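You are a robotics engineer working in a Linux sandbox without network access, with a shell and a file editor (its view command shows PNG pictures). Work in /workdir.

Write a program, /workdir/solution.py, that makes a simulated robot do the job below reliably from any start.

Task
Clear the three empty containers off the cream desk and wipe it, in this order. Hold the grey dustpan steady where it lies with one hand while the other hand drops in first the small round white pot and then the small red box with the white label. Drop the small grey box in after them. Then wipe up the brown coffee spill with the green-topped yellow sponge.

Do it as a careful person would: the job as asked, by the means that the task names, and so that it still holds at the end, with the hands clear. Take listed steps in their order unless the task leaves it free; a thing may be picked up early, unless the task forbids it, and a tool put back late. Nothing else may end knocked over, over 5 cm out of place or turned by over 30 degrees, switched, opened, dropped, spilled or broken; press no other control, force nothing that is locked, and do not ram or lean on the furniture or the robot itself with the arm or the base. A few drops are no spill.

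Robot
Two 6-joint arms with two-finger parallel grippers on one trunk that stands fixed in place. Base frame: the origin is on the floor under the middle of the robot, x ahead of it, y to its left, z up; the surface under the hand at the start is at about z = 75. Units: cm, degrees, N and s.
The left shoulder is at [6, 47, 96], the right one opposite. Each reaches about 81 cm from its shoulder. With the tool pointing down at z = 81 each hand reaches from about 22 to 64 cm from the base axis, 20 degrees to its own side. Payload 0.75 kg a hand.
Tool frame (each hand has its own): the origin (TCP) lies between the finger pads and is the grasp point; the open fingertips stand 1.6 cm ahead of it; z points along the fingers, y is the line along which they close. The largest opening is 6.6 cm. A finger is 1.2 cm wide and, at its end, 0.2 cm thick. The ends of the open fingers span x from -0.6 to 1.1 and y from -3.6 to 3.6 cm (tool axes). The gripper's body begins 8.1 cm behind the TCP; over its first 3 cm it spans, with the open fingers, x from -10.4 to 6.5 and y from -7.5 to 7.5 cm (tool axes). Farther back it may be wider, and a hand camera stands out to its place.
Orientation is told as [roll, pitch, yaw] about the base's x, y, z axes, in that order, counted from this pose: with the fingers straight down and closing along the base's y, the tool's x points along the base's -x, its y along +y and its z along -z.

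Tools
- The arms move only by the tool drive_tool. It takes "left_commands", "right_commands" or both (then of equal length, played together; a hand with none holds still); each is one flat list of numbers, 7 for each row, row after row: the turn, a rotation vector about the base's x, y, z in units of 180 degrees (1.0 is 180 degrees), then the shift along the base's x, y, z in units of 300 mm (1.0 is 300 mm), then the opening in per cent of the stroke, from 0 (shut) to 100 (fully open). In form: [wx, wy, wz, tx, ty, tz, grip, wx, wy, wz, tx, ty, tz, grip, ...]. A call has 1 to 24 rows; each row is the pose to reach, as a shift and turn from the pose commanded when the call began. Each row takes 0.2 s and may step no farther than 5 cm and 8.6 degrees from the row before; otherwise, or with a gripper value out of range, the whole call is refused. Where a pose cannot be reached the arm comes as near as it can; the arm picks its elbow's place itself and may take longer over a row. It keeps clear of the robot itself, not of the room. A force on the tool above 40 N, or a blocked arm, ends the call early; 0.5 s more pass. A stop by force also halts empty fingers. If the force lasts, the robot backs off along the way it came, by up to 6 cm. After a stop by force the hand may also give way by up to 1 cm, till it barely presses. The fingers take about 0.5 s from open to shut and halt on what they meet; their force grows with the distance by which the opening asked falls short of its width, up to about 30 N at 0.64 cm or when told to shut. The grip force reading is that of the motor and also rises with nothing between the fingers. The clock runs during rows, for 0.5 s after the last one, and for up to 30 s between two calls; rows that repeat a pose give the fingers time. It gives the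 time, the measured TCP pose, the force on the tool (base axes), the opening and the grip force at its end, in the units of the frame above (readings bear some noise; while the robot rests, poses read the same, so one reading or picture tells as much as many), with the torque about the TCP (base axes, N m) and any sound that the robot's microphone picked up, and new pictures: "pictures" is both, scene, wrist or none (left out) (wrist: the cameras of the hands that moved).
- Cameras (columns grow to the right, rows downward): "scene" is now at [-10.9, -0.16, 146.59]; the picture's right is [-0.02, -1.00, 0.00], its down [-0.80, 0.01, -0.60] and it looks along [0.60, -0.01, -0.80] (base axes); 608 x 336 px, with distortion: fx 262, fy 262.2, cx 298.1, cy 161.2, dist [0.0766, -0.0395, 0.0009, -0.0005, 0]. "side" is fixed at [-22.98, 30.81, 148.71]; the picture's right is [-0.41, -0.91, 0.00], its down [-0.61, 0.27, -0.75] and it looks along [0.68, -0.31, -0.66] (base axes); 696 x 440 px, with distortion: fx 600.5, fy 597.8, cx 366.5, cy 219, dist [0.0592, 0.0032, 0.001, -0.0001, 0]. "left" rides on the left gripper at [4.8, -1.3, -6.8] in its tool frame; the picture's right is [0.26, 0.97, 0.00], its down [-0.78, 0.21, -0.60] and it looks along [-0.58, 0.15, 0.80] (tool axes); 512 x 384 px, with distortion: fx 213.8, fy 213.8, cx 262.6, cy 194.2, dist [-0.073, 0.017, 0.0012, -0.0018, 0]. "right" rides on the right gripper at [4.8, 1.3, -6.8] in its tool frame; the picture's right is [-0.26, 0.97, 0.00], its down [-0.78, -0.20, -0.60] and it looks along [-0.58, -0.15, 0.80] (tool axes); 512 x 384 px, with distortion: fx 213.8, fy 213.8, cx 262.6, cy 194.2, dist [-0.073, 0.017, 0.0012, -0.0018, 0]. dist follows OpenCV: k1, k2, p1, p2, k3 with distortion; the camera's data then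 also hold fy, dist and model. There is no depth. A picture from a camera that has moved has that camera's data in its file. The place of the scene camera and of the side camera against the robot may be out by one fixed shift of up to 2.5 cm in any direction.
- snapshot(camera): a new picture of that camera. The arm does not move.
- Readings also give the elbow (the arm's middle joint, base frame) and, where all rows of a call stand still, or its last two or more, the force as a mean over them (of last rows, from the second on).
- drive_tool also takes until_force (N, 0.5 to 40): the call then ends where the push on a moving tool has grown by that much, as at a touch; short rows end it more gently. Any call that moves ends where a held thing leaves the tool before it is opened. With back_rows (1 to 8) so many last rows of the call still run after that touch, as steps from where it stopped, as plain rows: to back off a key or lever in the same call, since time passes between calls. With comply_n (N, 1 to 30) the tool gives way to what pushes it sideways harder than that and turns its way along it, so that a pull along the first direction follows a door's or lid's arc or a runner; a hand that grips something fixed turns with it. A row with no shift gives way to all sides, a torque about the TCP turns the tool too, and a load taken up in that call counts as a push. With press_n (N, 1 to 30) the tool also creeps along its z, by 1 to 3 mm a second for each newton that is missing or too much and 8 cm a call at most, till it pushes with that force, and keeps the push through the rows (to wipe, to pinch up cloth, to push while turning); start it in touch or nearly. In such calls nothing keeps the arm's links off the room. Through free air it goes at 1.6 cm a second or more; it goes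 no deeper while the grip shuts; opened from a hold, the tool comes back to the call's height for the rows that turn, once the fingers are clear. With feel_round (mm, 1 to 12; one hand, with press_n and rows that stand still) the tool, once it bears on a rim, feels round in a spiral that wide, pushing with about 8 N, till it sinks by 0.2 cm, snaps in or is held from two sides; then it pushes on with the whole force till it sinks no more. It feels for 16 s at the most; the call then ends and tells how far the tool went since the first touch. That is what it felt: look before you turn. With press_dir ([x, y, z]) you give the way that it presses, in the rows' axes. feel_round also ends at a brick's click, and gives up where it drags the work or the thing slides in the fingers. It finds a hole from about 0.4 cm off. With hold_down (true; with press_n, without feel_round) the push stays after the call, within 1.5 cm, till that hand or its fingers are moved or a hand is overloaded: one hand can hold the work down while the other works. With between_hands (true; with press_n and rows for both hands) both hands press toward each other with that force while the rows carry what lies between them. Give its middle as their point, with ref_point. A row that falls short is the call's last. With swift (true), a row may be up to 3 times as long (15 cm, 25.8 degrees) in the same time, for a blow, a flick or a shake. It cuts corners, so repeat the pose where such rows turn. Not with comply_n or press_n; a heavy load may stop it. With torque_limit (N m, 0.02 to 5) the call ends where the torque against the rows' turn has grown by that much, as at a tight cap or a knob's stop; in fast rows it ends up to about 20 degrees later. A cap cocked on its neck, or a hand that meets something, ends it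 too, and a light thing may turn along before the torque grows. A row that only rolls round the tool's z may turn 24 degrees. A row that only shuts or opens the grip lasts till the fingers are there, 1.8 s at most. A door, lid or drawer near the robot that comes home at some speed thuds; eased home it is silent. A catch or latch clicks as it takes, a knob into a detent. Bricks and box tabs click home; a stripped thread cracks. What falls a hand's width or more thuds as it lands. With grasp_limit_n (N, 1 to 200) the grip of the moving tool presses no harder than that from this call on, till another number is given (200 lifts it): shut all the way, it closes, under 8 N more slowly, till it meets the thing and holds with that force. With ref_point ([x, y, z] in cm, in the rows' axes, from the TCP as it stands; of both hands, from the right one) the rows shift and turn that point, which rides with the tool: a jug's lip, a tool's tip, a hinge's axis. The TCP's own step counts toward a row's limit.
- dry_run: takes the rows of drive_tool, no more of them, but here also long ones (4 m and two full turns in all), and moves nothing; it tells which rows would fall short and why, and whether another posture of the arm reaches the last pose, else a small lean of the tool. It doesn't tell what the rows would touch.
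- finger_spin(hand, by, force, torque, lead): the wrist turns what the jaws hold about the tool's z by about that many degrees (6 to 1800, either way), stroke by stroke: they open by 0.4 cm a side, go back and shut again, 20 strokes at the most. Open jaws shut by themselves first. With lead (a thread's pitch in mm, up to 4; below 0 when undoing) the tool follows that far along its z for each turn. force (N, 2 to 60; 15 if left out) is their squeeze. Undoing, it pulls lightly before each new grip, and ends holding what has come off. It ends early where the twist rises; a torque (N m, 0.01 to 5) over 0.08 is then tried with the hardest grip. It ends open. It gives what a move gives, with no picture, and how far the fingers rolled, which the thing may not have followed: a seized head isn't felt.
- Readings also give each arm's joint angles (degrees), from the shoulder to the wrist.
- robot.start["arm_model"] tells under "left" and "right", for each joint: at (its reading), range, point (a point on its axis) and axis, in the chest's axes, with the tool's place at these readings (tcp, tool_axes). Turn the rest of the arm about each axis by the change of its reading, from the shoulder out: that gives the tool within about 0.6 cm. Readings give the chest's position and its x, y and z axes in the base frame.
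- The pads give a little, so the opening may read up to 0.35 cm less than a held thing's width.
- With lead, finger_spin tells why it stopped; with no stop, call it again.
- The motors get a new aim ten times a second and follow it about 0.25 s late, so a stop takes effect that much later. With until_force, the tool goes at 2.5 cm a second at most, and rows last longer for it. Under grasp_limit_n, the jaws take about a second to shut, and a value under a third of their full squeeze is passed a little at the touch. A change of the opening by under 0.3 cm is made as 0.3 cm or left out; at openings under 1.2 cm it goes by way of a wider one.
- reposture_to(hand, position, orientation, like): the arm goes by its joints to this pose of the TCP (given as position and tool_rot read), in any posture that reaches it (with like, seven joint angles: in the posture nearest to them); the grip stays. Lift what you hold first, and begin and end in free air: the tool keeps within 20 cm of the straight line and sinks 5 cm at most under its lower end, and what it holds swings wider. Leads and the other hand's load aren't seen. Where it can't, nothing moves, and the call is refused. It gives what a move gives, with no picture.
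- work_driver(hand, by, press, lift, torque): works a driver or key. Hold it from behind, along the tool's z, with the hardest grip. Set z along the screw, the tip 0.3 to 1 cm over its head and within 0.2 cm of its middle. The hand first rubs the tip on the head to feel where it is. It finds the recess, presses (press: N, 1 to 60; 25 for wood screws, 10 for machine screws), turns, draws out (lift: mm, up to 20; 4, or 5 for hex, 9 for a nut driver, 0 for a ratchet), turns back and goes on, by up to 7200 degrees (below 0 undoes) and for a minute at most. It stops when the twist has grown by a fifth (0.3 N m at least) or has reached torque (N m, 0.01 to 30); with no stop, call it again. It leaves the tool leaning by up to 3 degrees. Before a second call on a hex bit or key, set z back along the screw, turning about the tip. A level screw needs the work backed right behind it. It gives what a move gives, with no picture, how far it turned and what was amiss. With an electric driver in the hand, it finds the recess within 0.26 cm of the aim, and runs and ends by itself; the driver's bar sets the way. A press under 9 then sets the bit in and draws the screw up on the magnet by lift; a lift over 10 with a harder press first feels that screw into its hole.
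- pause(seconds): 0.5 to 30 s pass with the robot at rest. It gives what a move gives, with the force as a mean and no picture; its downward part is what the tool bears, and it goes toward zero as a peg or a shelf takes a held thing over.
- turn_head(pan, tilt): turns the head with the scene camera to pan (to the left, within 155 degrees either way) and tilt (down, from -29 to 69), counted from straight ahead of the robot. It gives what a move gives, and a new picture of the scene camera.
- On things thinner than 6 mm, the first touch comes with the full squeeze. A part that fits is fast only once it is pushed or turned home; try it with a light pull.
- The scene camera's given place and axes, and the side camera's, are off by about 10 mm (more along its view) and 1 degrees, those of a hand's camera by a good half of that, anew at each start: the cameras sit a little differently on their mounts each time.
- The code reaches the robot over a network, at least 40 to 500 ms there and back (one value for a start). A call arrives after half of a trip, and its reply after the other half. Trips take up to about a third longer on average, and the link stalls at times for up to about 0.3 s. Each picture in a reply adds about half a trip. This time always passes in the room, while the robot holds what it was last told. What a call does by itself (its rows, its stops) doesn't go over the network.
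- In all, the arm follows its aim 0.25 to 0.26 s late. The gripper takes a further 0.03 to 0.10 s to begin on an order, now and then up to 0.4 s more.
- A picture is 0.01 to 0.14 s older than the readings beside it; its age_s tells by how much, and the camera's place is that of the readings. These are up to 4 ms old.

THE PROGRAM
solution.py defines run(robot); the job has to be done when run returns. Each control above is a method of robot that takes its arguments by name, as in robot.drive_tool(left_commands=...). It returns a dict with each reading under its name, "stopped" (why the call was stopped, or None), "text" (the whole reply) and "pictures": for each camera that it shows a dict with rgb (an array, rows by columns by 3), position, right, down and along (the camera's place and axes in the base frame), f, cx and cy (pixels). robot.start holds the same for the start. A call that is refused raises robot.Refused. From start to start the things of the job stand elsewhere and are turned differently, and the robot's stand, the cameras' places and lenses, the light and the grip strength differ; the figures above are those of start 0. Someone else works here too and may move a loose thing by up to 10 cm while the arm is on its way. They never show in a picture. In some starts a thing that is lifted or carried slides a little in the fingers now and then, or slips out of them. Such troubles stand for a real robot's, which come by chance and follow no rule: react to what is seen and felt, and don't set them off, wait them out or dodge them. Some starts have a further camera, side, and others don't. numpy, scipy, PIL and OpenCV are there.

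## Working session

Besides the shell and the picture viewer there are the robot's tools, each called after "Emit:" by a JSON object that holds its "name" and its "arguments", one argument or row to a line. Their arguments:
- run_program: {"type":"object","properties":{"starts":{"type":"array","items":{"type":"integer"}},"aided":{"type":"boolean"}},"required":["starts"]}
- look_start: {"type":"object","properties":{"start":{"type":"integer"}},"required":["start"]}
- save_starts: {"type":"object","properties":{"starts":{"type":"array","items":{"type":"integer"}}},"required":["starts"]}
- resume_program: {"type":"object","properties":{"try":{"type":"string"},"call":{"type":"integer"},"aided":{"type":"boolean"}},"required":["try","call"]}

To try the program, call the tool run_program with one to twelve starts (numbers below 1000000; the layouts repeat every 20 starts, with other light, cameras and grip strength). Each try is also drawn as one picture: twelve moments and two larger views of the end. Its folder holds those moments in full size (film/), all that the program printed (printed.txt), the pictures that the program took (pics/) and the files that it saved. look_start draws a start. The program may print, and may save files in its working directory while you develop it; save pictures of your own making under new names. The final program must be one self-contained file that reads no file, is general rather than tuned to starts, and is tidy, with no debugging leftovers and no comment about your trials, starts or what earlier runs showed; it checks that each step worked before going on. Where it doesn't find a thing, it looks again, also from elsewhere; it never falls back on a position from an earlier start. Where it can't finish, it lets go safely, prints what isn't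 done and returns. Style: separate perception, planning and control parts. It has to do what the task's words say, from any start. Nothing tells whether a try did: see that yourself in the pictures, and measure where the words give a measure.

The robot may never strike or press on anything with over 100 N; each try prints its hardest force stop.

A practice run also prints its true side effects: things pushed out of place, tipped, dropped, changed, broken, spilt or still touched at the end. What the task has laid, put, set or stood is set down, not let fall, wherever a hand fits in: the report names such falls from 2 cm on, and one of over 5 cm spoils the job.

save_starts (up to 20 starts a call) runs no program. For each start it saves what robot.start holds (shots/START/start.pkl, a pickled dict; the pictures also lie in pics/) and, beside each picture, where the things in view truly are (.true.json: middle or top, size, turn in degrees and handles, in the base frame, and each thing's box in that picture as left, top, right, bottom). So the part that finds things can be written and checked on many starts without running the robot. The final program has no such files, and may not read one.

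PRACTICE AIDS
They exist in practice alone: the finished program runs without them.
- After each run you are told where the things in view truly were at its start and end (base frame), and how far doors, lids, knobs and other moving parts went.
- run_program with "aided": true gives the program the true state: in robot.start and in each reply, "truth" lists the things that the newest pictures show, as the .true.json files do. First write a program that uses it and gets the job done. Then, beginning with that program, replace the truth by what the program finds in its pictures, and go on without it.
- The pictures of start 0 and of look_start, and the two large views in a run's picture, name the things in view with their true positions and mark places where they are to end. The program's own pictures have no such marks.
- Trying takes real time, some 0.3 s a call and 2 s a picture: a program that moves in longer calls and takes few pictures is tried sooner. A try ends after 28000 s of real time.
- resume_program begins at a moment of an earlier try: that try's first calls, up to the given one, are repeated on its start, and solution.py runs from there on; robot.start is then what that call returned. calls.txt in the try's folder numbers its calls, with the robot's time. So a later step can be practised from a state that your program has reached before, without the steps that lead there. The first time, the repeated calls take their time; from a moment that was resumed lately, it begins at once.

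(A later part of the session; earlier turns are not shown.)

View /workdir/view/a.png

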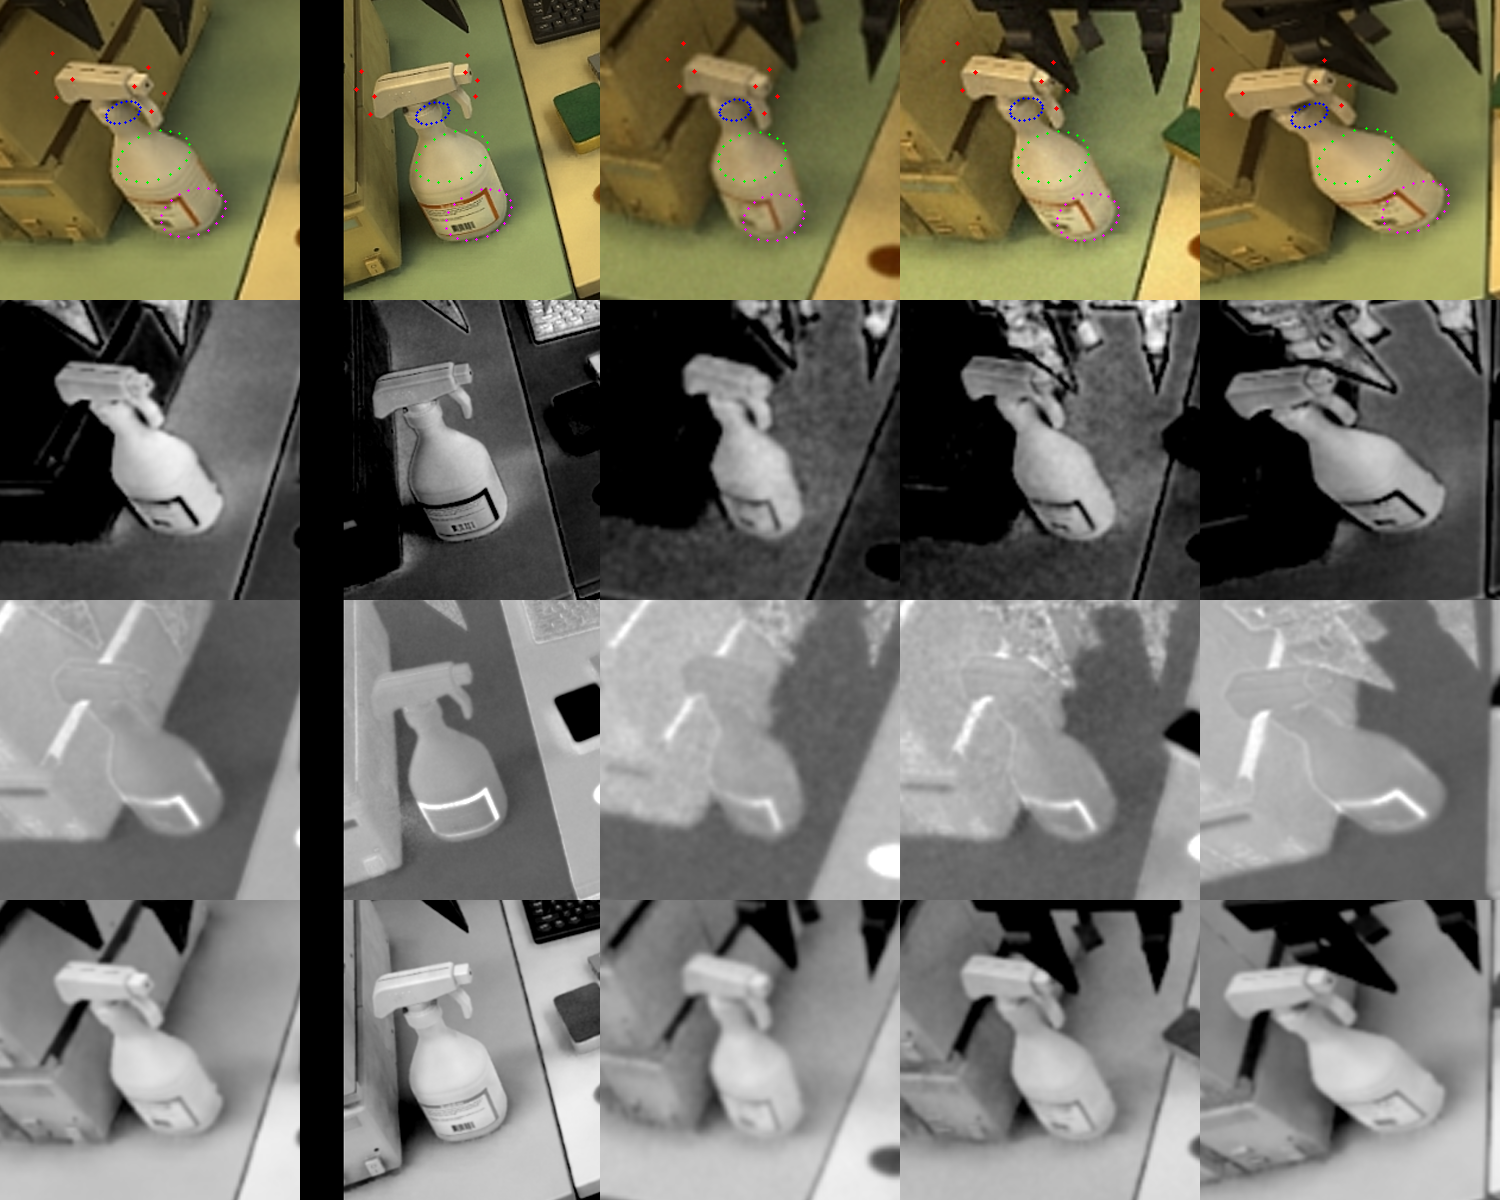

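```bash
cd /workdir; ls; ls src dev runs; cat src/0_head.py
```

```text
dev
pics
runs
shots
solution.py
src
start0
summ.py
view
dev:
armmodel.py
e2.py
e3.py
e4.py
e5.py
exp2_base.py
exp_base.py
feat.py
fing.py
fingfit.py
t_arm.py
t_bot.py
t_dbg.py
t_lag.py
t_pot.py
t_scene.py
truecam.py
util.py

runs:
002_start0
003_start0
004_start0
005_start0
006_start0

src:
0_head.py
1_percept.py
"""Clear three containers into a dustpan that the other hand holds, then wipe up a spill.

Parts: geometry, perception, planning, control, and the job itself.
Units are cm and degrees, in the robot's base frame unless a name says otherwise.
"""
import itertools
from dataclasses import dataclass, field, replace

import cv2
import numpy as np
from scipy.ndimage import map_coordinates
from scipy.optimize import least_squares
from scipy.spatial.transform import Rotation

# ======================================================================================
# Geometry
# ======================================================================================

DESK_Z = 75.0
UP = np.array([0.0, 0.0, 1.0])
FINGERS_DOWN = np.diag([-1.0, 1.0, -1.0])
FULL_OPENING = 6.6
TIP_AHEAD = 1.6                         # fingertips ahead of the TCP


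def turn(axis, degrees):
    """Rotation matrix (or a stack of them) about the x, y or z axis."""
    return Rotation.from_euler(axis, degrees, degrees=True).as_matrix()


def turn_by(vector):
    """Rotation matrix of a rotation vector in radians."""
    return cv2.Rodrigues(np.asarray(vector, float))[0]


def turn_between(start, end):
    """Rotation vector in radians that takes one orientation to another."""
    return Rotation.from_matrix(end @ start.T).as_rotvec()


def wrap(degrees, period=360.0):
    return (degrees + period / 2) % period - period / 2


def unit(vector):
    return vector / np.linalg.norm(vector)


def heading(vector):
    return np.degrees(np.arctan2(vector[1], vector[0]))


def tool_axes(yaw, tilt=0.0, lean=0.0):
    """Fingers down, tipped towards the heading `yaw` by `tilt` and to its left by `lean`."""
    return turn("ZYX", [yaw, -tilt, lean]) @ FINGERS_DOWN


@dataclass(frozen=True)
class Pose:
    """A frame: its origin and its axes as the columns of a matrix."""
    p: np.ndarray
    R: np.ndarray

    @staticmethod
    def flat(x, y, yaw, z=DESK_Z):
        return Pose(np.array([x, y, z], float), turn_by([0.0, 0.0, np.radians(yaw)]))

    @staticmethod
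    def small(vector):
        """A correction: a shift (3 numbers) and a rotation vector (3 numbers)."""
        return Pose(np.asarray(vector[:3], float), turn_by(vector[3:]))

    def __matmul__(self, other):
        return Pose(self.p + self.R @ other.p, self.R @ other.R)

    def inverse(self):
        return Pose(-self.R.T @ self.p, self.R.T)

    def outward(self, points):
        """Points of this frame in the base frame."""
        return np.asarray(points) @ self.R.T + self.p

    def inward(self, points):
        """Points of the base frame in this frame."""
        return (np.asarray(points) - self.p) @ self.R

    def shifted(self, shift):
        return Pose(self.p + shift, self.R)

    @property
    def yaw(self):
        return heading(self.R[:, 0])
```

```bash
cd /workdir; cat src/1_percept.py
```

```text
# ======================================================================================
# Perception
# ======================================================================================

def ramp(value, low, high):
    """0 at `low`, 1 at `high`, and level beyond them."""
    return np.clip((value - low) / (high - low), 0.0, 1.0)


def sample(image, pixels):
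    return map_coordinates(image, [pixels[..., 1], pixels[..., 0]], order=1, mode="nearest")


class View:
    """A picture, its camera, and its colours measured against the cream desk top."""

    def __init__(self, picture):
        axes = np.array([picture["right"], picture["down"], picture["along"]], float).T
        self.told = Pose(np.array(picture["position"], float), Rotation.from_matrix(axes).as_matrix())
        self.camera = self.told
        self.focal = np.array([picture["f"], picture.get("fy", picture["f"])])
        self.centre = np.array([picture["cx"], picture["cy"]])
        self.lens = np.array(picture.get("dist", np.zeros(5)), float)
        rgb = cv2.GaussianBlur(picture["rgb"].astype(np.float32), (0, 0), 0.7)
        self.size = np.array(rgb.shape[1::-1])
        desk = self._desk_colour(rgb)
        self.relative = rgb / desk
        logs = np.log((rgb + 6) / (desk + 6))
        self.light = logs[..., :2].mean(axis=2)
        self.redness = logs[..., 0] - logs[..., 1]
        self.blueness = logs[..., 2] - logs[..., 1]
        self.hidden = np.zeros(self.light.shape, np.float32)

    @staticmethod
    def _desk_colour(rgb):
        pixels = rgb[::3, ::3].reshape(-1, 3)
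        red, green, blue = np.log(pixels + 4).T
        bright = pixels[:, 1] > 0.65 * np.percentile(pixels[:, 1], 97)
        cream = bright & (red - green > -0.02) & (blue - green < -0.3)
        return np.median(pixels[cream if cream.sum() > 50 else bright], axis=0)

    def project(self, points, camera=None):
        local = (camera or self.camera).inward(points)
        depth = np.maximum(local[..., 2], 0.5)
        x, y = local[..., 0] / depth, local[..., 1] / depth
        k1, k2, p1, p2, k3 = self.lens
        r2 = np.minimum(x * x + y * y, 2.2)
        radial = 1 + r2 * (k1 + r2 * (k2 + r2 * k3))
        bent = np.stack([x * radial + 2 * p1 * x * y + p2 * (r2 + 2 * x * x),
                         y * radial + 2 * p2 * x * y + p1 * (r2 + 2 * y * y)], axis=-1)
        return bent * self.focal + self.centre

    def on_plane(self, pixels, z):
        """Where the rays through these pixels meet the level plane at height z."""
        ideal = (np.asarray(pixels, float).reshape(-1, 1, 2) - self.centre) / self.focal
        flat = cv2.undistortPoints(ideal, np.eye(3), self.lens)[:, 0]
        rays = np.c_[flat, np.ones(len(flat))] @ self.camera.R.T
        return self.camera.p + rays * ((z - self.camera.p[2]) / np.minimum(rays[:, 2:], -0.05))

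    def scale_at(self, point):
        """Pixels per cm at a point."""
        return self.focal[0] / max(self.camera.inward(point)[2], 3.0)

    def shows(self, pixels, border=2):
        inside = ((pixels >= border) & (pixels < self.size - 1 - border)).all(axis=-1)
        return inside & (sample(self.hidden, pixels) < 0.3)

    def hide(self, points, margin=1):
        """Leave the convex hull of these points out of all later searches."""
        hull = cv2.convexHull(np.clip(self.project(points), -2000, 2000).round().astype(np.int32))
        cv2.fillConvexPoly(self.hidden, hull, 1.0)
        cv2.polylines(self.hidden, [hull], True, 1.0, max(1, 2 * int(margin)))


class TopView:
    """A view redrawn as seen from above on a level plane; rows run along x, columns along y."""

    def __init__(self, view, low, high, z, cell):
        self.low, self.cell = np.asarray(low, float), cell
        xs, ys = np.meshgrid(*(np.arange(a, b, cell) for a, b in zip(low, high)), indexing="ij")
        self.points = np.stack([xs, ys, np.full_like(xs, z)], axis=-1)
        self.pixels = view.project(self.points).astype(np.float32)
        self.seen = view.shows(self.pixels) & (view.camera.inward(self.points)[..., 2] > 2)

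    def of(self, image):
        return cv2.remap(np.asarray(image, np.float32), self.pixels, None, cv2.INTER_LINEAR) * self.seen

    def blur(self, image, cm):
        return cv2.GaussianBlur(np.asarray(image, np.float32), (0, 0), cm / self.cell)

    def peaks(self, image, count, least):
        tops = (image >= cv2.dilate(image, np.ones((7, 7), np.uint8))) & (image > least)
        return np.argwhere(tops)[np.argsort(-image[tops])[:count]]


# ---- What the things look like ---------------------------------------------------------

def like_desk(light, red, blue):
    return ramp(light, -0.95, -0.7) * ramp(abs(red - 0.02), 0.24, 0.16) * ramp(abs(blue), 0.35, 0.2)


def like_red(light, red, blue):
    return ramp(red, 0.2, 0.55) * ramp(blue, -0.45, -0.2)


def like_green(light, red, blue):
    return ramp(red, -0.15, -0.35) * ramp(light, -0.6, -0.9)


def like_grey(light, red, blue):
    return (ramp(blue, 0.03, 0.13) * ramp(light, -0.3, -0.5) * ramp(light, -1.6, -1.3)
            * ramp(abs(red), 0.3, 0.2))


def like_white(light, red, blue):
    return ramp(blue, 0.03, 0.13) * ramp(light, -0.8, -0.55) * ramp(abs(red), 0.28, 0.18)


def like_coffee(light, red, blue):
    return ramp(blue, -0.2, -0.5) * ramp(red, 0.1, 0.3)


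def block(length, width, top, bottom=0.0, rounding=0.0):
    """Corners of an upright block, its vertical edges rounded if asked."""
    corners = []
    for quarter, (sx, sy) in enumerate([(1, 1), (-1, 1), (-1, -1), (1, -1)]):
        for angle in np.radians(90 * quarter + (np.linspace(0, 90, 4) if rounding else np.zeros(1))):
            x = sx * (length / 2 - rounding) + rounding * np.cos(angle)
            y = sy * (width / 2 - rounding) + rounding * np.sin(angle)
            corners += [[x, y, bottom], [x, y, top]]
    return np.array(corners)


def rings(*profile):
    """Points on circles round the z axis, each given as (radius, height)."""
    angles = np.linspace(0, 2 * np.pi, 20, endpoint=False)
    return np.vstack([np.c_[r * np.cos(angles), r * np.sin(angles), np.full(20, z)] for r, z in profile])


def both_sides(*points):
    return np.array([[x, side * y, z] for x, y, z in points for side in (1, -1)], float)


@dataclass(frozen=True, eq=False)
class Shape:
    """One way a thing can rest on a level surface, in a frame with its origin on that surface."""
    size: tuple                         # length, width, height
    parts: tuple                        # convex pieces whose outline is fitted
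    likeness: object                    # colour measures -> 0..1
    contrast: tuple                     # weights of red, green, blue that fall across the outline
    period: float = 180.0               # turn after which it looks the same; 0 if round
    colour_fill: float = 0.8            # share of the outline's inside that has that colour


def box_shapes(size, likeness, contrast, fill):
    """A box lying flat, then standing on each of its edges."""
    a, b, c = size
    return tuple(Shape(s, (block(*s),), likeness, contrast, colour_fill=fill)
                 for s in ((a, b, c), (a, c, b), (b, c, a)))


POT_OUTLINE = rings((1.6, 0.1), (1.7, 0.4), (1.7, 3.6), (1.35, 5.0))
POT_ON_SIDE = (POT_OUTLINE - [0, 0, 2.5])[:, ::-1] + [0, 0, 1.7]
WHITE_EDGE, GREY_EDGE = (-0.4, -0.4, 1.0), (-0.5, -0.5, 0.6)

PAN_BACK, PAN_LIP, PAN_FLOOR_END, PAN_HALF_WIDTH = -4.3, 17.15, 12.9, 12.25
PAN_WALL_HEIGHT, PAN_WALL_KINK, PAN_FLOOR = 4.7, 1.0, 0.3
PAN_BODY = both_sides((PAN_BACK, PAN_HALF_WIDTH, 0), (PAN_BACK, PAN_HALF_WIDTH, PAN_WALL_HEIGHT),
                      (PAN_WALL_KINK, PAN_HALF_WIDTH, PAN_WALL_HEIGHT), (PAN_LIP, PAN_HALF_WIDTH, 0.1))
PAN_HANDLE = both_sides((-4.3, 1.1, 4.0), (-4.3, 0.6, 4.9), (-4.3, 0.6, 3.1), (-16.3, 1.05, 5.45),
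                        (-16.3, 0.6, 6.3), (-16.3, 0.6, 4.6), (-17.15, 0.4, 5.5))


def handle_height(x):
    """Height of the middle of the dustpan's handle at this place along it."""
    return 4.0 - 0.12 * (x - PAN_BACK)


POT, RED_BOX, GREY_BOX, SPONGE, PAN = "white pot", "red box", "grey box", "sponge", "dustpan"
CONTAINERS = (POT, RED_BOX, GREY_BOX)
SHAPES = {
    POT: (Shape((3.4, 3.4, 5.0), (POT_OUTLINE,), like_white, WHITE_EDGE, 0.0, 0.6),
          Shape((5.0, 3.4, 3.4), (POT_ON_SIDE,), like_white, WHITE_EDGE, 360.0, 0.6)),
    RED_BOX: box_shapes((7.0, 3.5, 1.8), like_red, (1.0, -1.0, -0.2), 0.5),
    GREY_BOX: box_shapes((5.0, 4.0, 2.0), like_grey, GREY_EDGE, 0.7),
    SPONGE: (Shape((9.0, 6.0, 3.2), (block(9.0, 6.0, 3.2, 2.5, 0.8),), like_green, (-1.0, 0.3, 0.0)),),
    PAN: (Shape((34.3, 24.5, 6.4), (PAN_BODY, PAN_HANDLE), like_grey, GREY_EDGE, 360.0),),
}


@dataclass
class Sighting:
    """A thing found in one view, with the edge points that place it."""
    name: str
    shape: Shape
    pose: Pose
    view: View
    score: float = 0.0
    coverage: float = 0.0
    edges: tuple = field(default=(), repr=False)    # model points, normals, pixels, weights

    @property
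    def middle(self):
        return self.pose.p + UP * self.shape.size[2] / 2

    @property
    def corners(self):
        return self.pose.outward(np.vstack(self.shape.parts))


# ---- Fitting outlines ------------------------------------------------------------------

def outline(view, shape, pose, count=90):
    """Points along a shape's outline in a view: in the shape's frame, as pixels, and their normals."""
    flat = [view.project(pose.outward(part)).astype(np.float32) for part in shape.parts]
    hulls = [cv2.convexHull(f, returnPoints=False)[:, 0] for f in flat]
    step = sum(cv2.arcLength(f[h], True) for f, h in zip(flat, hulls)) / count
    points, normals = [], []
    for index, (part, pixels, hull) in enumerate(zip(shape.parts, flat, hulls)):
        sides = pixels[np.roll(hull, -1)] - pixels[hull]
        lengths = np.linalg.norm(sides, axis=1) + 1e-6
        ends = np.cumsum(lengths)
        along = np.arange(step / 2, ends[-1], max(step, 1e-3))
        side = np.searchsorted(ends, along).clip(max=len(hull) - 1)
        share = (1 - (ends[side] - along) / lengths[side])[:, None]
        spots = part[hull][side] * (1 - share) + part[np.roll(hull, -1)][side] * share
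        keep = np.ones(len(spots), bool)
        for other in range(len(flat)):
            if other != index:
                border = flat[other][hulls[other]]
                keep &= [cv2.pointPolygonTest(border, tuple(p), True) < -1
                         for p in view.project(pose.outward(spots))]
        points.append(spots[keep])
        normals.append((sides[side][:, ::-1] * [1, -1] / lengths[side, None])[keep])
    points = np.vstack(points)
    return points, view.project(pose.outward(points)), np.vstack(normals)


def edge_offsets(image, pixels, normals, reach):
    """For each pixel: how far along its normal the image falls most steeply, and how steeply."""
    offsets = np.linspace(-reach - 1, reach + 1, int(4 * reach) + 5)
    profile = sample(image, pixels[:, None] + offsets[:, None] * normals[:, None])
    fall = -np.gradient(profile, offsets, axis=1)
    best = (fall * np.exp(-0.5 * (offsets / reach) ** 2))[:, 1:-1].argmax(axis=1) + 1
    rows = np.arange(len(pixels))
    before, peak, after = (fall[rows, best + k] for k in (-1, 0, 1))
    nudge = np.clip(0.5 * (before - after) / np.minimum(before - 2 * peak + after, -1e-6), -1, 1)
    return offsets[best] + nudge * (offsets[1] - offsets[0]), np.maximum(peak, 0.0)


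def moved(pose, change):
    """A resting pose after a shift (3 numbers) and a turn about the vertical (radians)."""
    return Pose(pose.p + change[:3], turn_by([0.0, 0.0, change[3]]) @ pose.R)


def fit_outline(view, shape, pose, reaches, height_doubt=0.01):
    """Pull a shape's outline onto the picture's edges, searching less far (cm) in each round."""
    image = view.relative @ np.array(shape.contrast, np.float32)
    level, edges = pose.p[2], ()
    for reach_cm in reaches:
        scale = view.scale_at(pose.p)
        reach = max(reach_cm * scale, 1.5)
        points, pixels, normals = outline(view, shape, pose)
        offsets, steepness = edge_offsets(image, pixels, normals, reach)
        found = pixels + offsets[:, None] * normals
        usable = view.shows(pixels) & view.shows(found + 2 * normals) & view.shows(found - 2 * normals)
        if usable.sum() < 12:
            return pose, ()
        weights = usable * ramp(steepness / (np.percentile(steepness[usable], 70) + 1e-6), 0.1, 0.6)
        slopes = np.stack([((view.project(moved(pose, 0.01 * e).outward(points)) - pixels) * normals).sum(1)
                           for e in np.eye(4)], axis=1) / 0.01
        prior = np.diag([0.1, 0.1, (4 / height_doubt) ** 2, 1.0 if shape.period else 1e9])
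        change = np.zeros(4)
        for _ in range(4):
            trust = weights / (1 + ((offsets - slopes @ change) / max(0.4 * reach, 0.8)) ** 2)
            normal = slopes.T @ (slopes * trust[:, None]) + prior
            change = np.linalg.solve(normal, slopes.T @ (trust * offsets) + prior[2] * (level - pose.p[2]))
        pose = moved(pose, np.clip(change, [-2, -2, -1, -0.3], [2, 2, 1, 0.3]))
        edges = (points, normals, found, trust)
    return pose, edges


def judge(view, shape, pose):
    """How well the colours bear a pose out (0..1), and the share of its outline that is in view."""
    _, pixels, normals = outline(view, shape, pose)
    gap = max(0.25 * view.scale_at(pose.p), 2.0)
    visible = view.shows(pixels + gap * normals) & view.shows(pixels - gap * normals)
    if visible.sum() < 12:
        return 0.0, 0.0
    pixels, normals = pixels[visible], normals[visible]
    middle = view.project(pose.outward(shape.parts[0].mean(axis=0)))

    def measures(spots):
        return [sample(image, spots) for image in (view.light, view.redness, view.blueness)]

    around = measures(pixels + (gap + 2) * 1.5 * normals)
    desk = like_desk(*around) > 0.5
    tint = np.median(around[2][desk]) if desk.sum() > 8 else 0.0

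    def likeness(spots):
        light, red, blue = measures(spots)
        return shape.likeness(light, red, blue - tint)

    inner = np.vstack([middle + share * (pixels - middle) for share in (0.3, 0.55, 0.8)])
    fill = min(1.0, likeness(inner[view.shows(inner)]).mean() / shape.colour_fill)
    rim = np.clip(likeness(pixels - gap * normals) - likeness(pixels + gap * normals), 0, 1).mean()
    return float(np.sqrt(fill * rim)), float(visible.mean())


def sight(view, name, shape, pose, reaches, height_doubt=0.01):
    pose, edges = fit_outline(view, shape, pose, reaches, height_doubt)
    score, coverage = judge(view, shape, pose) if edges else (0.0, 0.0)
    return Sighting(name, shape, pose, view, score, coverage, edges)


def likeness_from_above(view, top, likeness):
    """A colour's map from above, with the desk's own slow change of tint taken out."""
    light, red, blue = (top.of(image) for image in (view.light, view.redness, view.blueness))
    desk = like_desk(light, red, blue) * top.seen
    tint = top.blur(blue * desk, 4.0) / (top.blur(desk, 4.0) + 0.02)
    return likeness(light, red, blue - tint) * top.seen


def footprint_guesses(view, shape, low, high, level, count=5):
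    """Poses where the shape's colour, seen from above, best fills its footprint and no more."""
    length, width, height = shape.size
    top = TopView(view, np.subtract(low, 7), np.add(high, 7), level + 0.75 * height, 0.3)
    colour = likeness_from_above(view, top, shape.likeness).astype(np.float32)
    grid = np.stack(np.meshgrid(*[np.arange(-22, 23) * top.cell] * 2, indexing="ij"), axis=-1)
    yaws = np.arange(0, 180, 15) if shape.period else np.zeros(1)
    matches = []
    for yaw in yaws:
        x, y = np.moveaxis(grid @ turn("z", yaw)[:2, :2], -1, 0)
        beyond = np.maximum(abs(x) - length / 2, abs(y) - width / 2) if shape.period else np.hypot(x, y) - width / 2
        inside, around = beyond < 0, (beyond > 0.3) & (beyond < 1.5)
        kernel = inside / inside.sum() / shape.colour_fill - 0.9 * around / around.sum()
        matches.append(cv2.filter2D(colour, -1, kernel.astype(np.float32)))
    spots = top.points[..., :2]
    best = np.max(matches, axis=0) * ((spots > np.subtract(low, 1)) & (spots < np.add(high, 1))).all(axis=-1)
    for row, column in top.peaks(best, count, 0.15):
        yaw = yaws[np.argmax([m[row, column] for m in matches])]
        for extra in (0, 90, 180, 270)[:max(1, int(shape.period) // 90)]:
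            yield Pose.flat(*top.points[row, column, :2], yaw + extra, level)


def find_small(view, name, shapes, low, high, level=DESK_Z, height_doubt=0.01):
    """The best sighting of a small thing within a rectangle of the desk, or None."""
    best = None
    for shape in shapes:
        handicap = 1.0 if shape is SHAPES[name][0] else 0.93
        for guess in footprint_guesses(view, shape, low, high, level):
            pose, _ = fit_outline(view, shape, guess, (1.0, 0.8, 0.6))
            found = sight(view, name, shape, pose, (0.5, 0.4, 0.25, 0.15), height_doubt)
            found.score *= handicap * ramp(found.coverage, 0.2, 0.6)
            within = (found.pose.p[:2] > low).all() and (found.pose.p[:2] < high).all()
            if within and (best is None or found.score > best.score):
                best = found
    return best if best and best.score > 0.45 else None


def find_pan(view, low, high):
    """The dustpan: a grey floor with a dark lip on one side and a handle on the other."""
    cell, half = 0.6, 40
    top = TopView(view, np.subtract(low, half * cell), np.add(high, half * cell), DESK_Z + 2, cell)
    light, red, blue = (top.of(image) for image in (view.light, view.redness, view.blueness))
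    maps = [m * top.seen for m in (like_grey(light, red, blue) * ramp(light, -1.35, -1.1),
                                   ramp(light, -1.0, -1.3), like_desk(light, red, blue))]
    grid = np.stack(np.meshgrid(*[np.arange(-half, half + 1) * cell] * 2, indexing="ij"), axis=-1)
    guesses = []
    for yaw in range(0, 360, 8):
        x, y = np.moveaxis(grid @ turn("z", yaw)[:2, :2], -1, 0)
        wide = abs(y) < PAN_HALF_WIDTH
        floor = wide & (x > PAN_BACK) & (x < PAN_FLOOR_END)
        lip = wide & (x > PAN_FLOOR_END) & (x < PAN_LIP)
        handle = (abs(y) < 1.5) & (x < PAN_BACK) & (x > -PAN_LIP)
        rim = (abs(y) < PAN_HALF_WIDTH + 4) & (x > PAN_BACK - 4) & (x < PAN_LIP + 4) & ~(floor | lip | handle)
        kernels = (floor / floor.sum() + 0.2 * handle / handle.sum() - 0.5 * rim / rim.sum(),
                   0.5 * lip / lip.sum(), 0.5 * rim / rim.sum() - floor / floor.sum())
        match = sum(cv2.matchTemplate(m.astype(np.float32), k.astype(np.float32), cv2.TM_CCORR)
                    for m, k in zip(maps, kernels))
        row, column = np.unravel_index(match.argmax(), match.shape)
        guesses.append((match.max(), *top.points[row + half, column + half, :2], yaw))
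    match, x, y, yaw = max(guesses)
    if match < 0.7:
        return None
    found = sight(view, PAN, SHAPES[PAN][0], Pose.flat(x, y, yaw), (2.5, 2.0, 1.2, 0.8, 0.5, 0.3))
    found.match = match
    return found
```

```bash
cd /workdir; cat dev/armmodel.py; cat dev/exp2_base.py; cat dev/e5.py
```

```text
class ArmModel:
    """Kinematics of one arm with the elbow up, and a cover of spheres for its links and gripper."""

    # (distance from the elbow, height over the forearm's axis, radius)
    FOREARM = np.array([(0, 0, 4.8), (4, 0, 4.6), (8, 0, 3.6), (11, 0, 2.9), (14, 0, 2.9), (17, 0, 2.9),
                        (20, 0, 3.2), (23, 0, 3.8), (26.5, 0, 4.0), (30, 0, 4.0)])
    # (x, y, z, radius) in the tool frame
    PALM = np.array([(x, y, -9.8, 2.1) for x in (-2.0, 2.0) for y in (-5.8, -2.9, 0, 2.9, 5.8)]
                    + [(0, 0, -13, 3.6), (0, 0, -16.5, 3.8), (-5, 0, -12.5, 2.4), (-8.3, 0, -12.2, 3.3)])
    # (x, y beyond the finger's inner face, z, radius)
    FINGER = np.array([(0.25, 0.15, 1.15, 0.5), (0.25, 0.4, 0.3, 0.7), (0.15, 0.7, -0.8, 1.0),
                       (0, 1.1, -2.3, 1.4), (0, 1.5, -4.2, 1.9), (0, 1.5, -6.5, 2.2)])

    def __init__(self, side, start):
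        model = start["arm_model"][side]
        points = np.array(model["point"]) + start["chest position"]
        self.side, self.shoulder = side, points[1]
        self.upper, self.fore = np.linalg.norm(points[3] - points[1]), np.linalg.norm(points[5] - points[3])
        self.hand = np.linalg.norm(np.array(model["tcp"]) - model["point"][5])
        rise = points[3] - points[1]
        outward = unit((points[5] - points[1])[:2])
        self.crook = np.degrees(np.arctan2(rise[:2] @ outward, rise[2])) - model["at"][1]
        self.lowest_rise = 90 - self.crook - model["range"][1][1]
        self.lens = np.array([4.9, -1.3 if side == "left" else 1.3, -7.0, 1.7])

    def posture(self, p, R):
        """Elbows and wrists for stacks of tool poses, and how far (degrees) each is from a joint's end."""
        wrist = p - self.hand * R[..., 2]
        span = wrist - self.shoulder
        level = np.linalg.norm(span[..., :2], axis=-1)
        length = np.hypot(level, span[..., 2])
        cosine = (self.upper ** 2 + length ** 2 - self.fore ** 2) / (2 * self.upper * length)
        bend = np.degrees(np.arccos(cosine.clip(-1, 1))) - 300 * (cosine - 1).clip(0)
        rise = np.arctan2(span[..., 2], level) + np.radians(bend.clip(0))
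        outward = span * [1, 1, 0] / level[..., None]
        elbow = self.shoulder + self.upper * (np.cos(rise)[..., None] * outward + np.sin(rise)[..., None] * UP)
        forearm = (wrist - elbow) / np.linalg.norm(wrist - elbow, axis=-1, keepdims=True)
        hinge = np.cross(forearm, R[..., 2])
        pitch = np.degrees(np.arccos((forearm * R[..., 2]).sum(-1).clip(-1, 1)))
        hinge /= np.linalg.norm(hinge, axis=-1, keepdims=True) + 1e-9
        roll = np.degrees(np.arccos((hinge * np.cross(UP, outward)).sum(-1).clip(-1, 1)))
        twist = np.degrees(np.arccos((hinge * R[..., 1]).sum(-1).clip(-1, 1)))
        slack = np.min([bend - 8, np.degrees(rise) - self.lowest_rise, pitch - 18, 122 - pitch,
                        100 - roll, 160 - twist, 2 * (level - 12)], axis=0)
        return elbow, wrist, slack

    def spheres(self, p, R, opening):
        """Centres (poses, spheres, 3) and radii of the cover; the fingers' come last."""
        elbow, wrist, _ = self.posture(p, R)
        upper = elbow - self.shoulder
        side = np.cross(UP, wrist - self.shoulder)
        side /= np.linalg.norm(side, axis=-1, keepdims=True)
        angle = np.radians(self.crook)
        corner = np.cos(angle) * (np.cos(angle) * upper - np.sin(angle) * np.cross(side, upper))
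        shares = np.linspace(0.2, 1, 7)
        centres = [self.shoulder + shares[:, None] * corner[..., None, :],
                   elbow[..., None, :] + self.FOREARM[:, :1] / 30 * (wrist - elbow)[..., None, :]]
        local = np.vstack([self.PALM, self.lens]
                          + [(self.FINGER + [0, opening / 2, 0, 0]) * [1, sign, 1, 1] for sign in (1, -1)])
        centres.append(p[..., None, :] + local[:, :3] @ np.swapaxes(R, -1, -2))
        radii = np.r_[np.full(6, 3.0), 4.5, self.FOREARM[:, 2], local[:, 3]]
        return np.concatenate(centres, axis=-2), radii
import pickle
LOG=[]
class X:
    def __init__(s,robot):
        s.r=robot; s.last=robot.start; s.grip={'left':100,'right':100}; LOG.append(('start',robot.start,None))
        s.cmd={h:s.read(h) for h in s.grip}
    def read(s,h):
        return Pose(np.array(s.last[h+'_position']),turn('xyz',s.last[h+'_tool_rot'])@FINGERS_DOWN)
    def note(s,r,tag,h):
        s.last=r; LOG.append((tag,r,(h,s.cmd[h].p,s.cmd[h].R)))
    def cmdto(s,h,goal,grip=None,step=3.0,hold=0,tag='',pictures='none',**kw):
        c=s.cmd[h]; d=goal.p-c.p; w=turn_between(c.R,goal.R)
        if grip is not None: s.grip[h]=grip
        n=int(min(24-hold,max(1,np.ceil(max(np.linalg.norm(d)/step,np.degrees(np.linalg.norm(w))/7)))))
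        rows=[]
        for i in list(range(1,n+1))+[n]*hold:
            rows+=[*(w*i/n/np.pi),*(d*i/n/30),s.grip[h]]
        r=s.r.drive_tool(**{h+'_commands':[float(v) for v in rows]},pictures=pictures,**kw)
        s.cmd[h]=goal; s.last=r
        if r['stopped']: print('STOPPED',r['stopped']); s.cmd[h]=s.read(h)
        s.note(r,tag,h); return r
    def show(s,h,goal,tag=''):
        a=s.read(h); r=s.last
        print(tag,h,'goal',np.round(goal.p,1),'err',np.round(a.p-goal.p,2),np.round(np.degrees(turn_between(goal.R,a.R)),1),'lag',np.round(a.p-s.cmd[h].p,2),'F',r[h+'_force'],'op',r[h+'_opening'],r[h+'_grip_force'],'t',r['t'])
    def fix(s,h,goal,n=2,tol=0.1,gain=1.0,**kw):
        for i in range(n):
            a=s.read(h)
            if np.linalg.norm(a.p-goal.p)<tol: break
            s.cmdto(h,Pose(s.cmd[h].p+gain*(goal.p-a.p),turn_by(gain*turn_between(a.R,goal.R))@s.cmd[h].R),**kw); s.show(h,goal,' fix')
    def go(s,h,goal,n=2,tol=.1,**kw):
        s.cmdto(h,goal,**kw); s.show(h,goal,'go'); s.fix(h,goal,n,tol)
    def by(s,h,d,**kw):
        g=s.read(h).shifted(np.array(d,float)); r=s.cmdto(h,s.cmd[h].shifted(np.array(d,float)),**kw); s.show(h,g,'by'); return r
    def snap(s,c,tag=''):
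        r=s.r.snapshot(camera=c); LOG.append((tag,r,None)); return r
    def save(s):
        pickle.dump(LOG,open('log.pkl','wb'))
def truth(r,name):
    for t in r.get('truth',[]):
        if t['name']==name and t['centre'][2]<110: return t
MOUNT_L=Pose(np.array([4.76,-1.29,-6.78]),Rotation.from_matrix(np.array([[.256,.967,0],[-.776,.206,-.597],[-.577,.153,.802]]).T).as_matrix())
E0=MOUNT_L@Pose.small([-.81,.26,-.05,*np.radians([-.5,-2.2,2.7])])@Pose(MOUNT_L.p+[-.617,-.956,-.02],MOUNT_L.R).inverse()
def run(robot):
    x=X(robot)
    try:
        x.cmdto('right',Pose(np.array([25,-35,112.]),tool_axes(30)))
        x.cmdto('left',Pose(np.array([44,18,100.]),tool_axes(-30)))
        a=np.radians(-48)
        P=lambda rad,z,tilt:Pose(np.array([6+rad*np.cos(a),47+rad*np.sin(a),z]),tool_axes(-48,tilt))
        for z,tilt in ((88,20),(83,35),(92,35),(84,45)):
            base=59+20*np.sin(np.radians(tilt))
            x.cmdto('left',P(base-12,z+3,tilt))
            for rad in base+np.array([-5,-3,-2,-1,0,1,2,4,-3,-6]):
                r=x.cmdto('left',P(rad,z,tilt)); x.show('left',P(rad,z,tilt),f'r{rad:.1f} tilt{tilt}'); print('    ',r['left_joint angles'],[l for l in r['text'].split('\n') if 'reach' in l],[k for k in r if 'reach' in k or 'short' in k])
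        x.cmdto('left',Pose(np.array([40,18,100.]),tool_axes(-30)))
        for p,yaw in (([20,30,110],-50),([14,22,112],-70),([8,20,112],-90),([20,30,120],-50)):
            g=Pose(np.array(p,float),tool_axes(yaw)); r=x.cmdto('left',g,pictures='scene',tag='park'); x.show('left',g); print(r['left_joint angles'],r['left_elbow'],[l for l in r['text'].split('\n') if 'reach' in l])
    finally:
        x.save()
```

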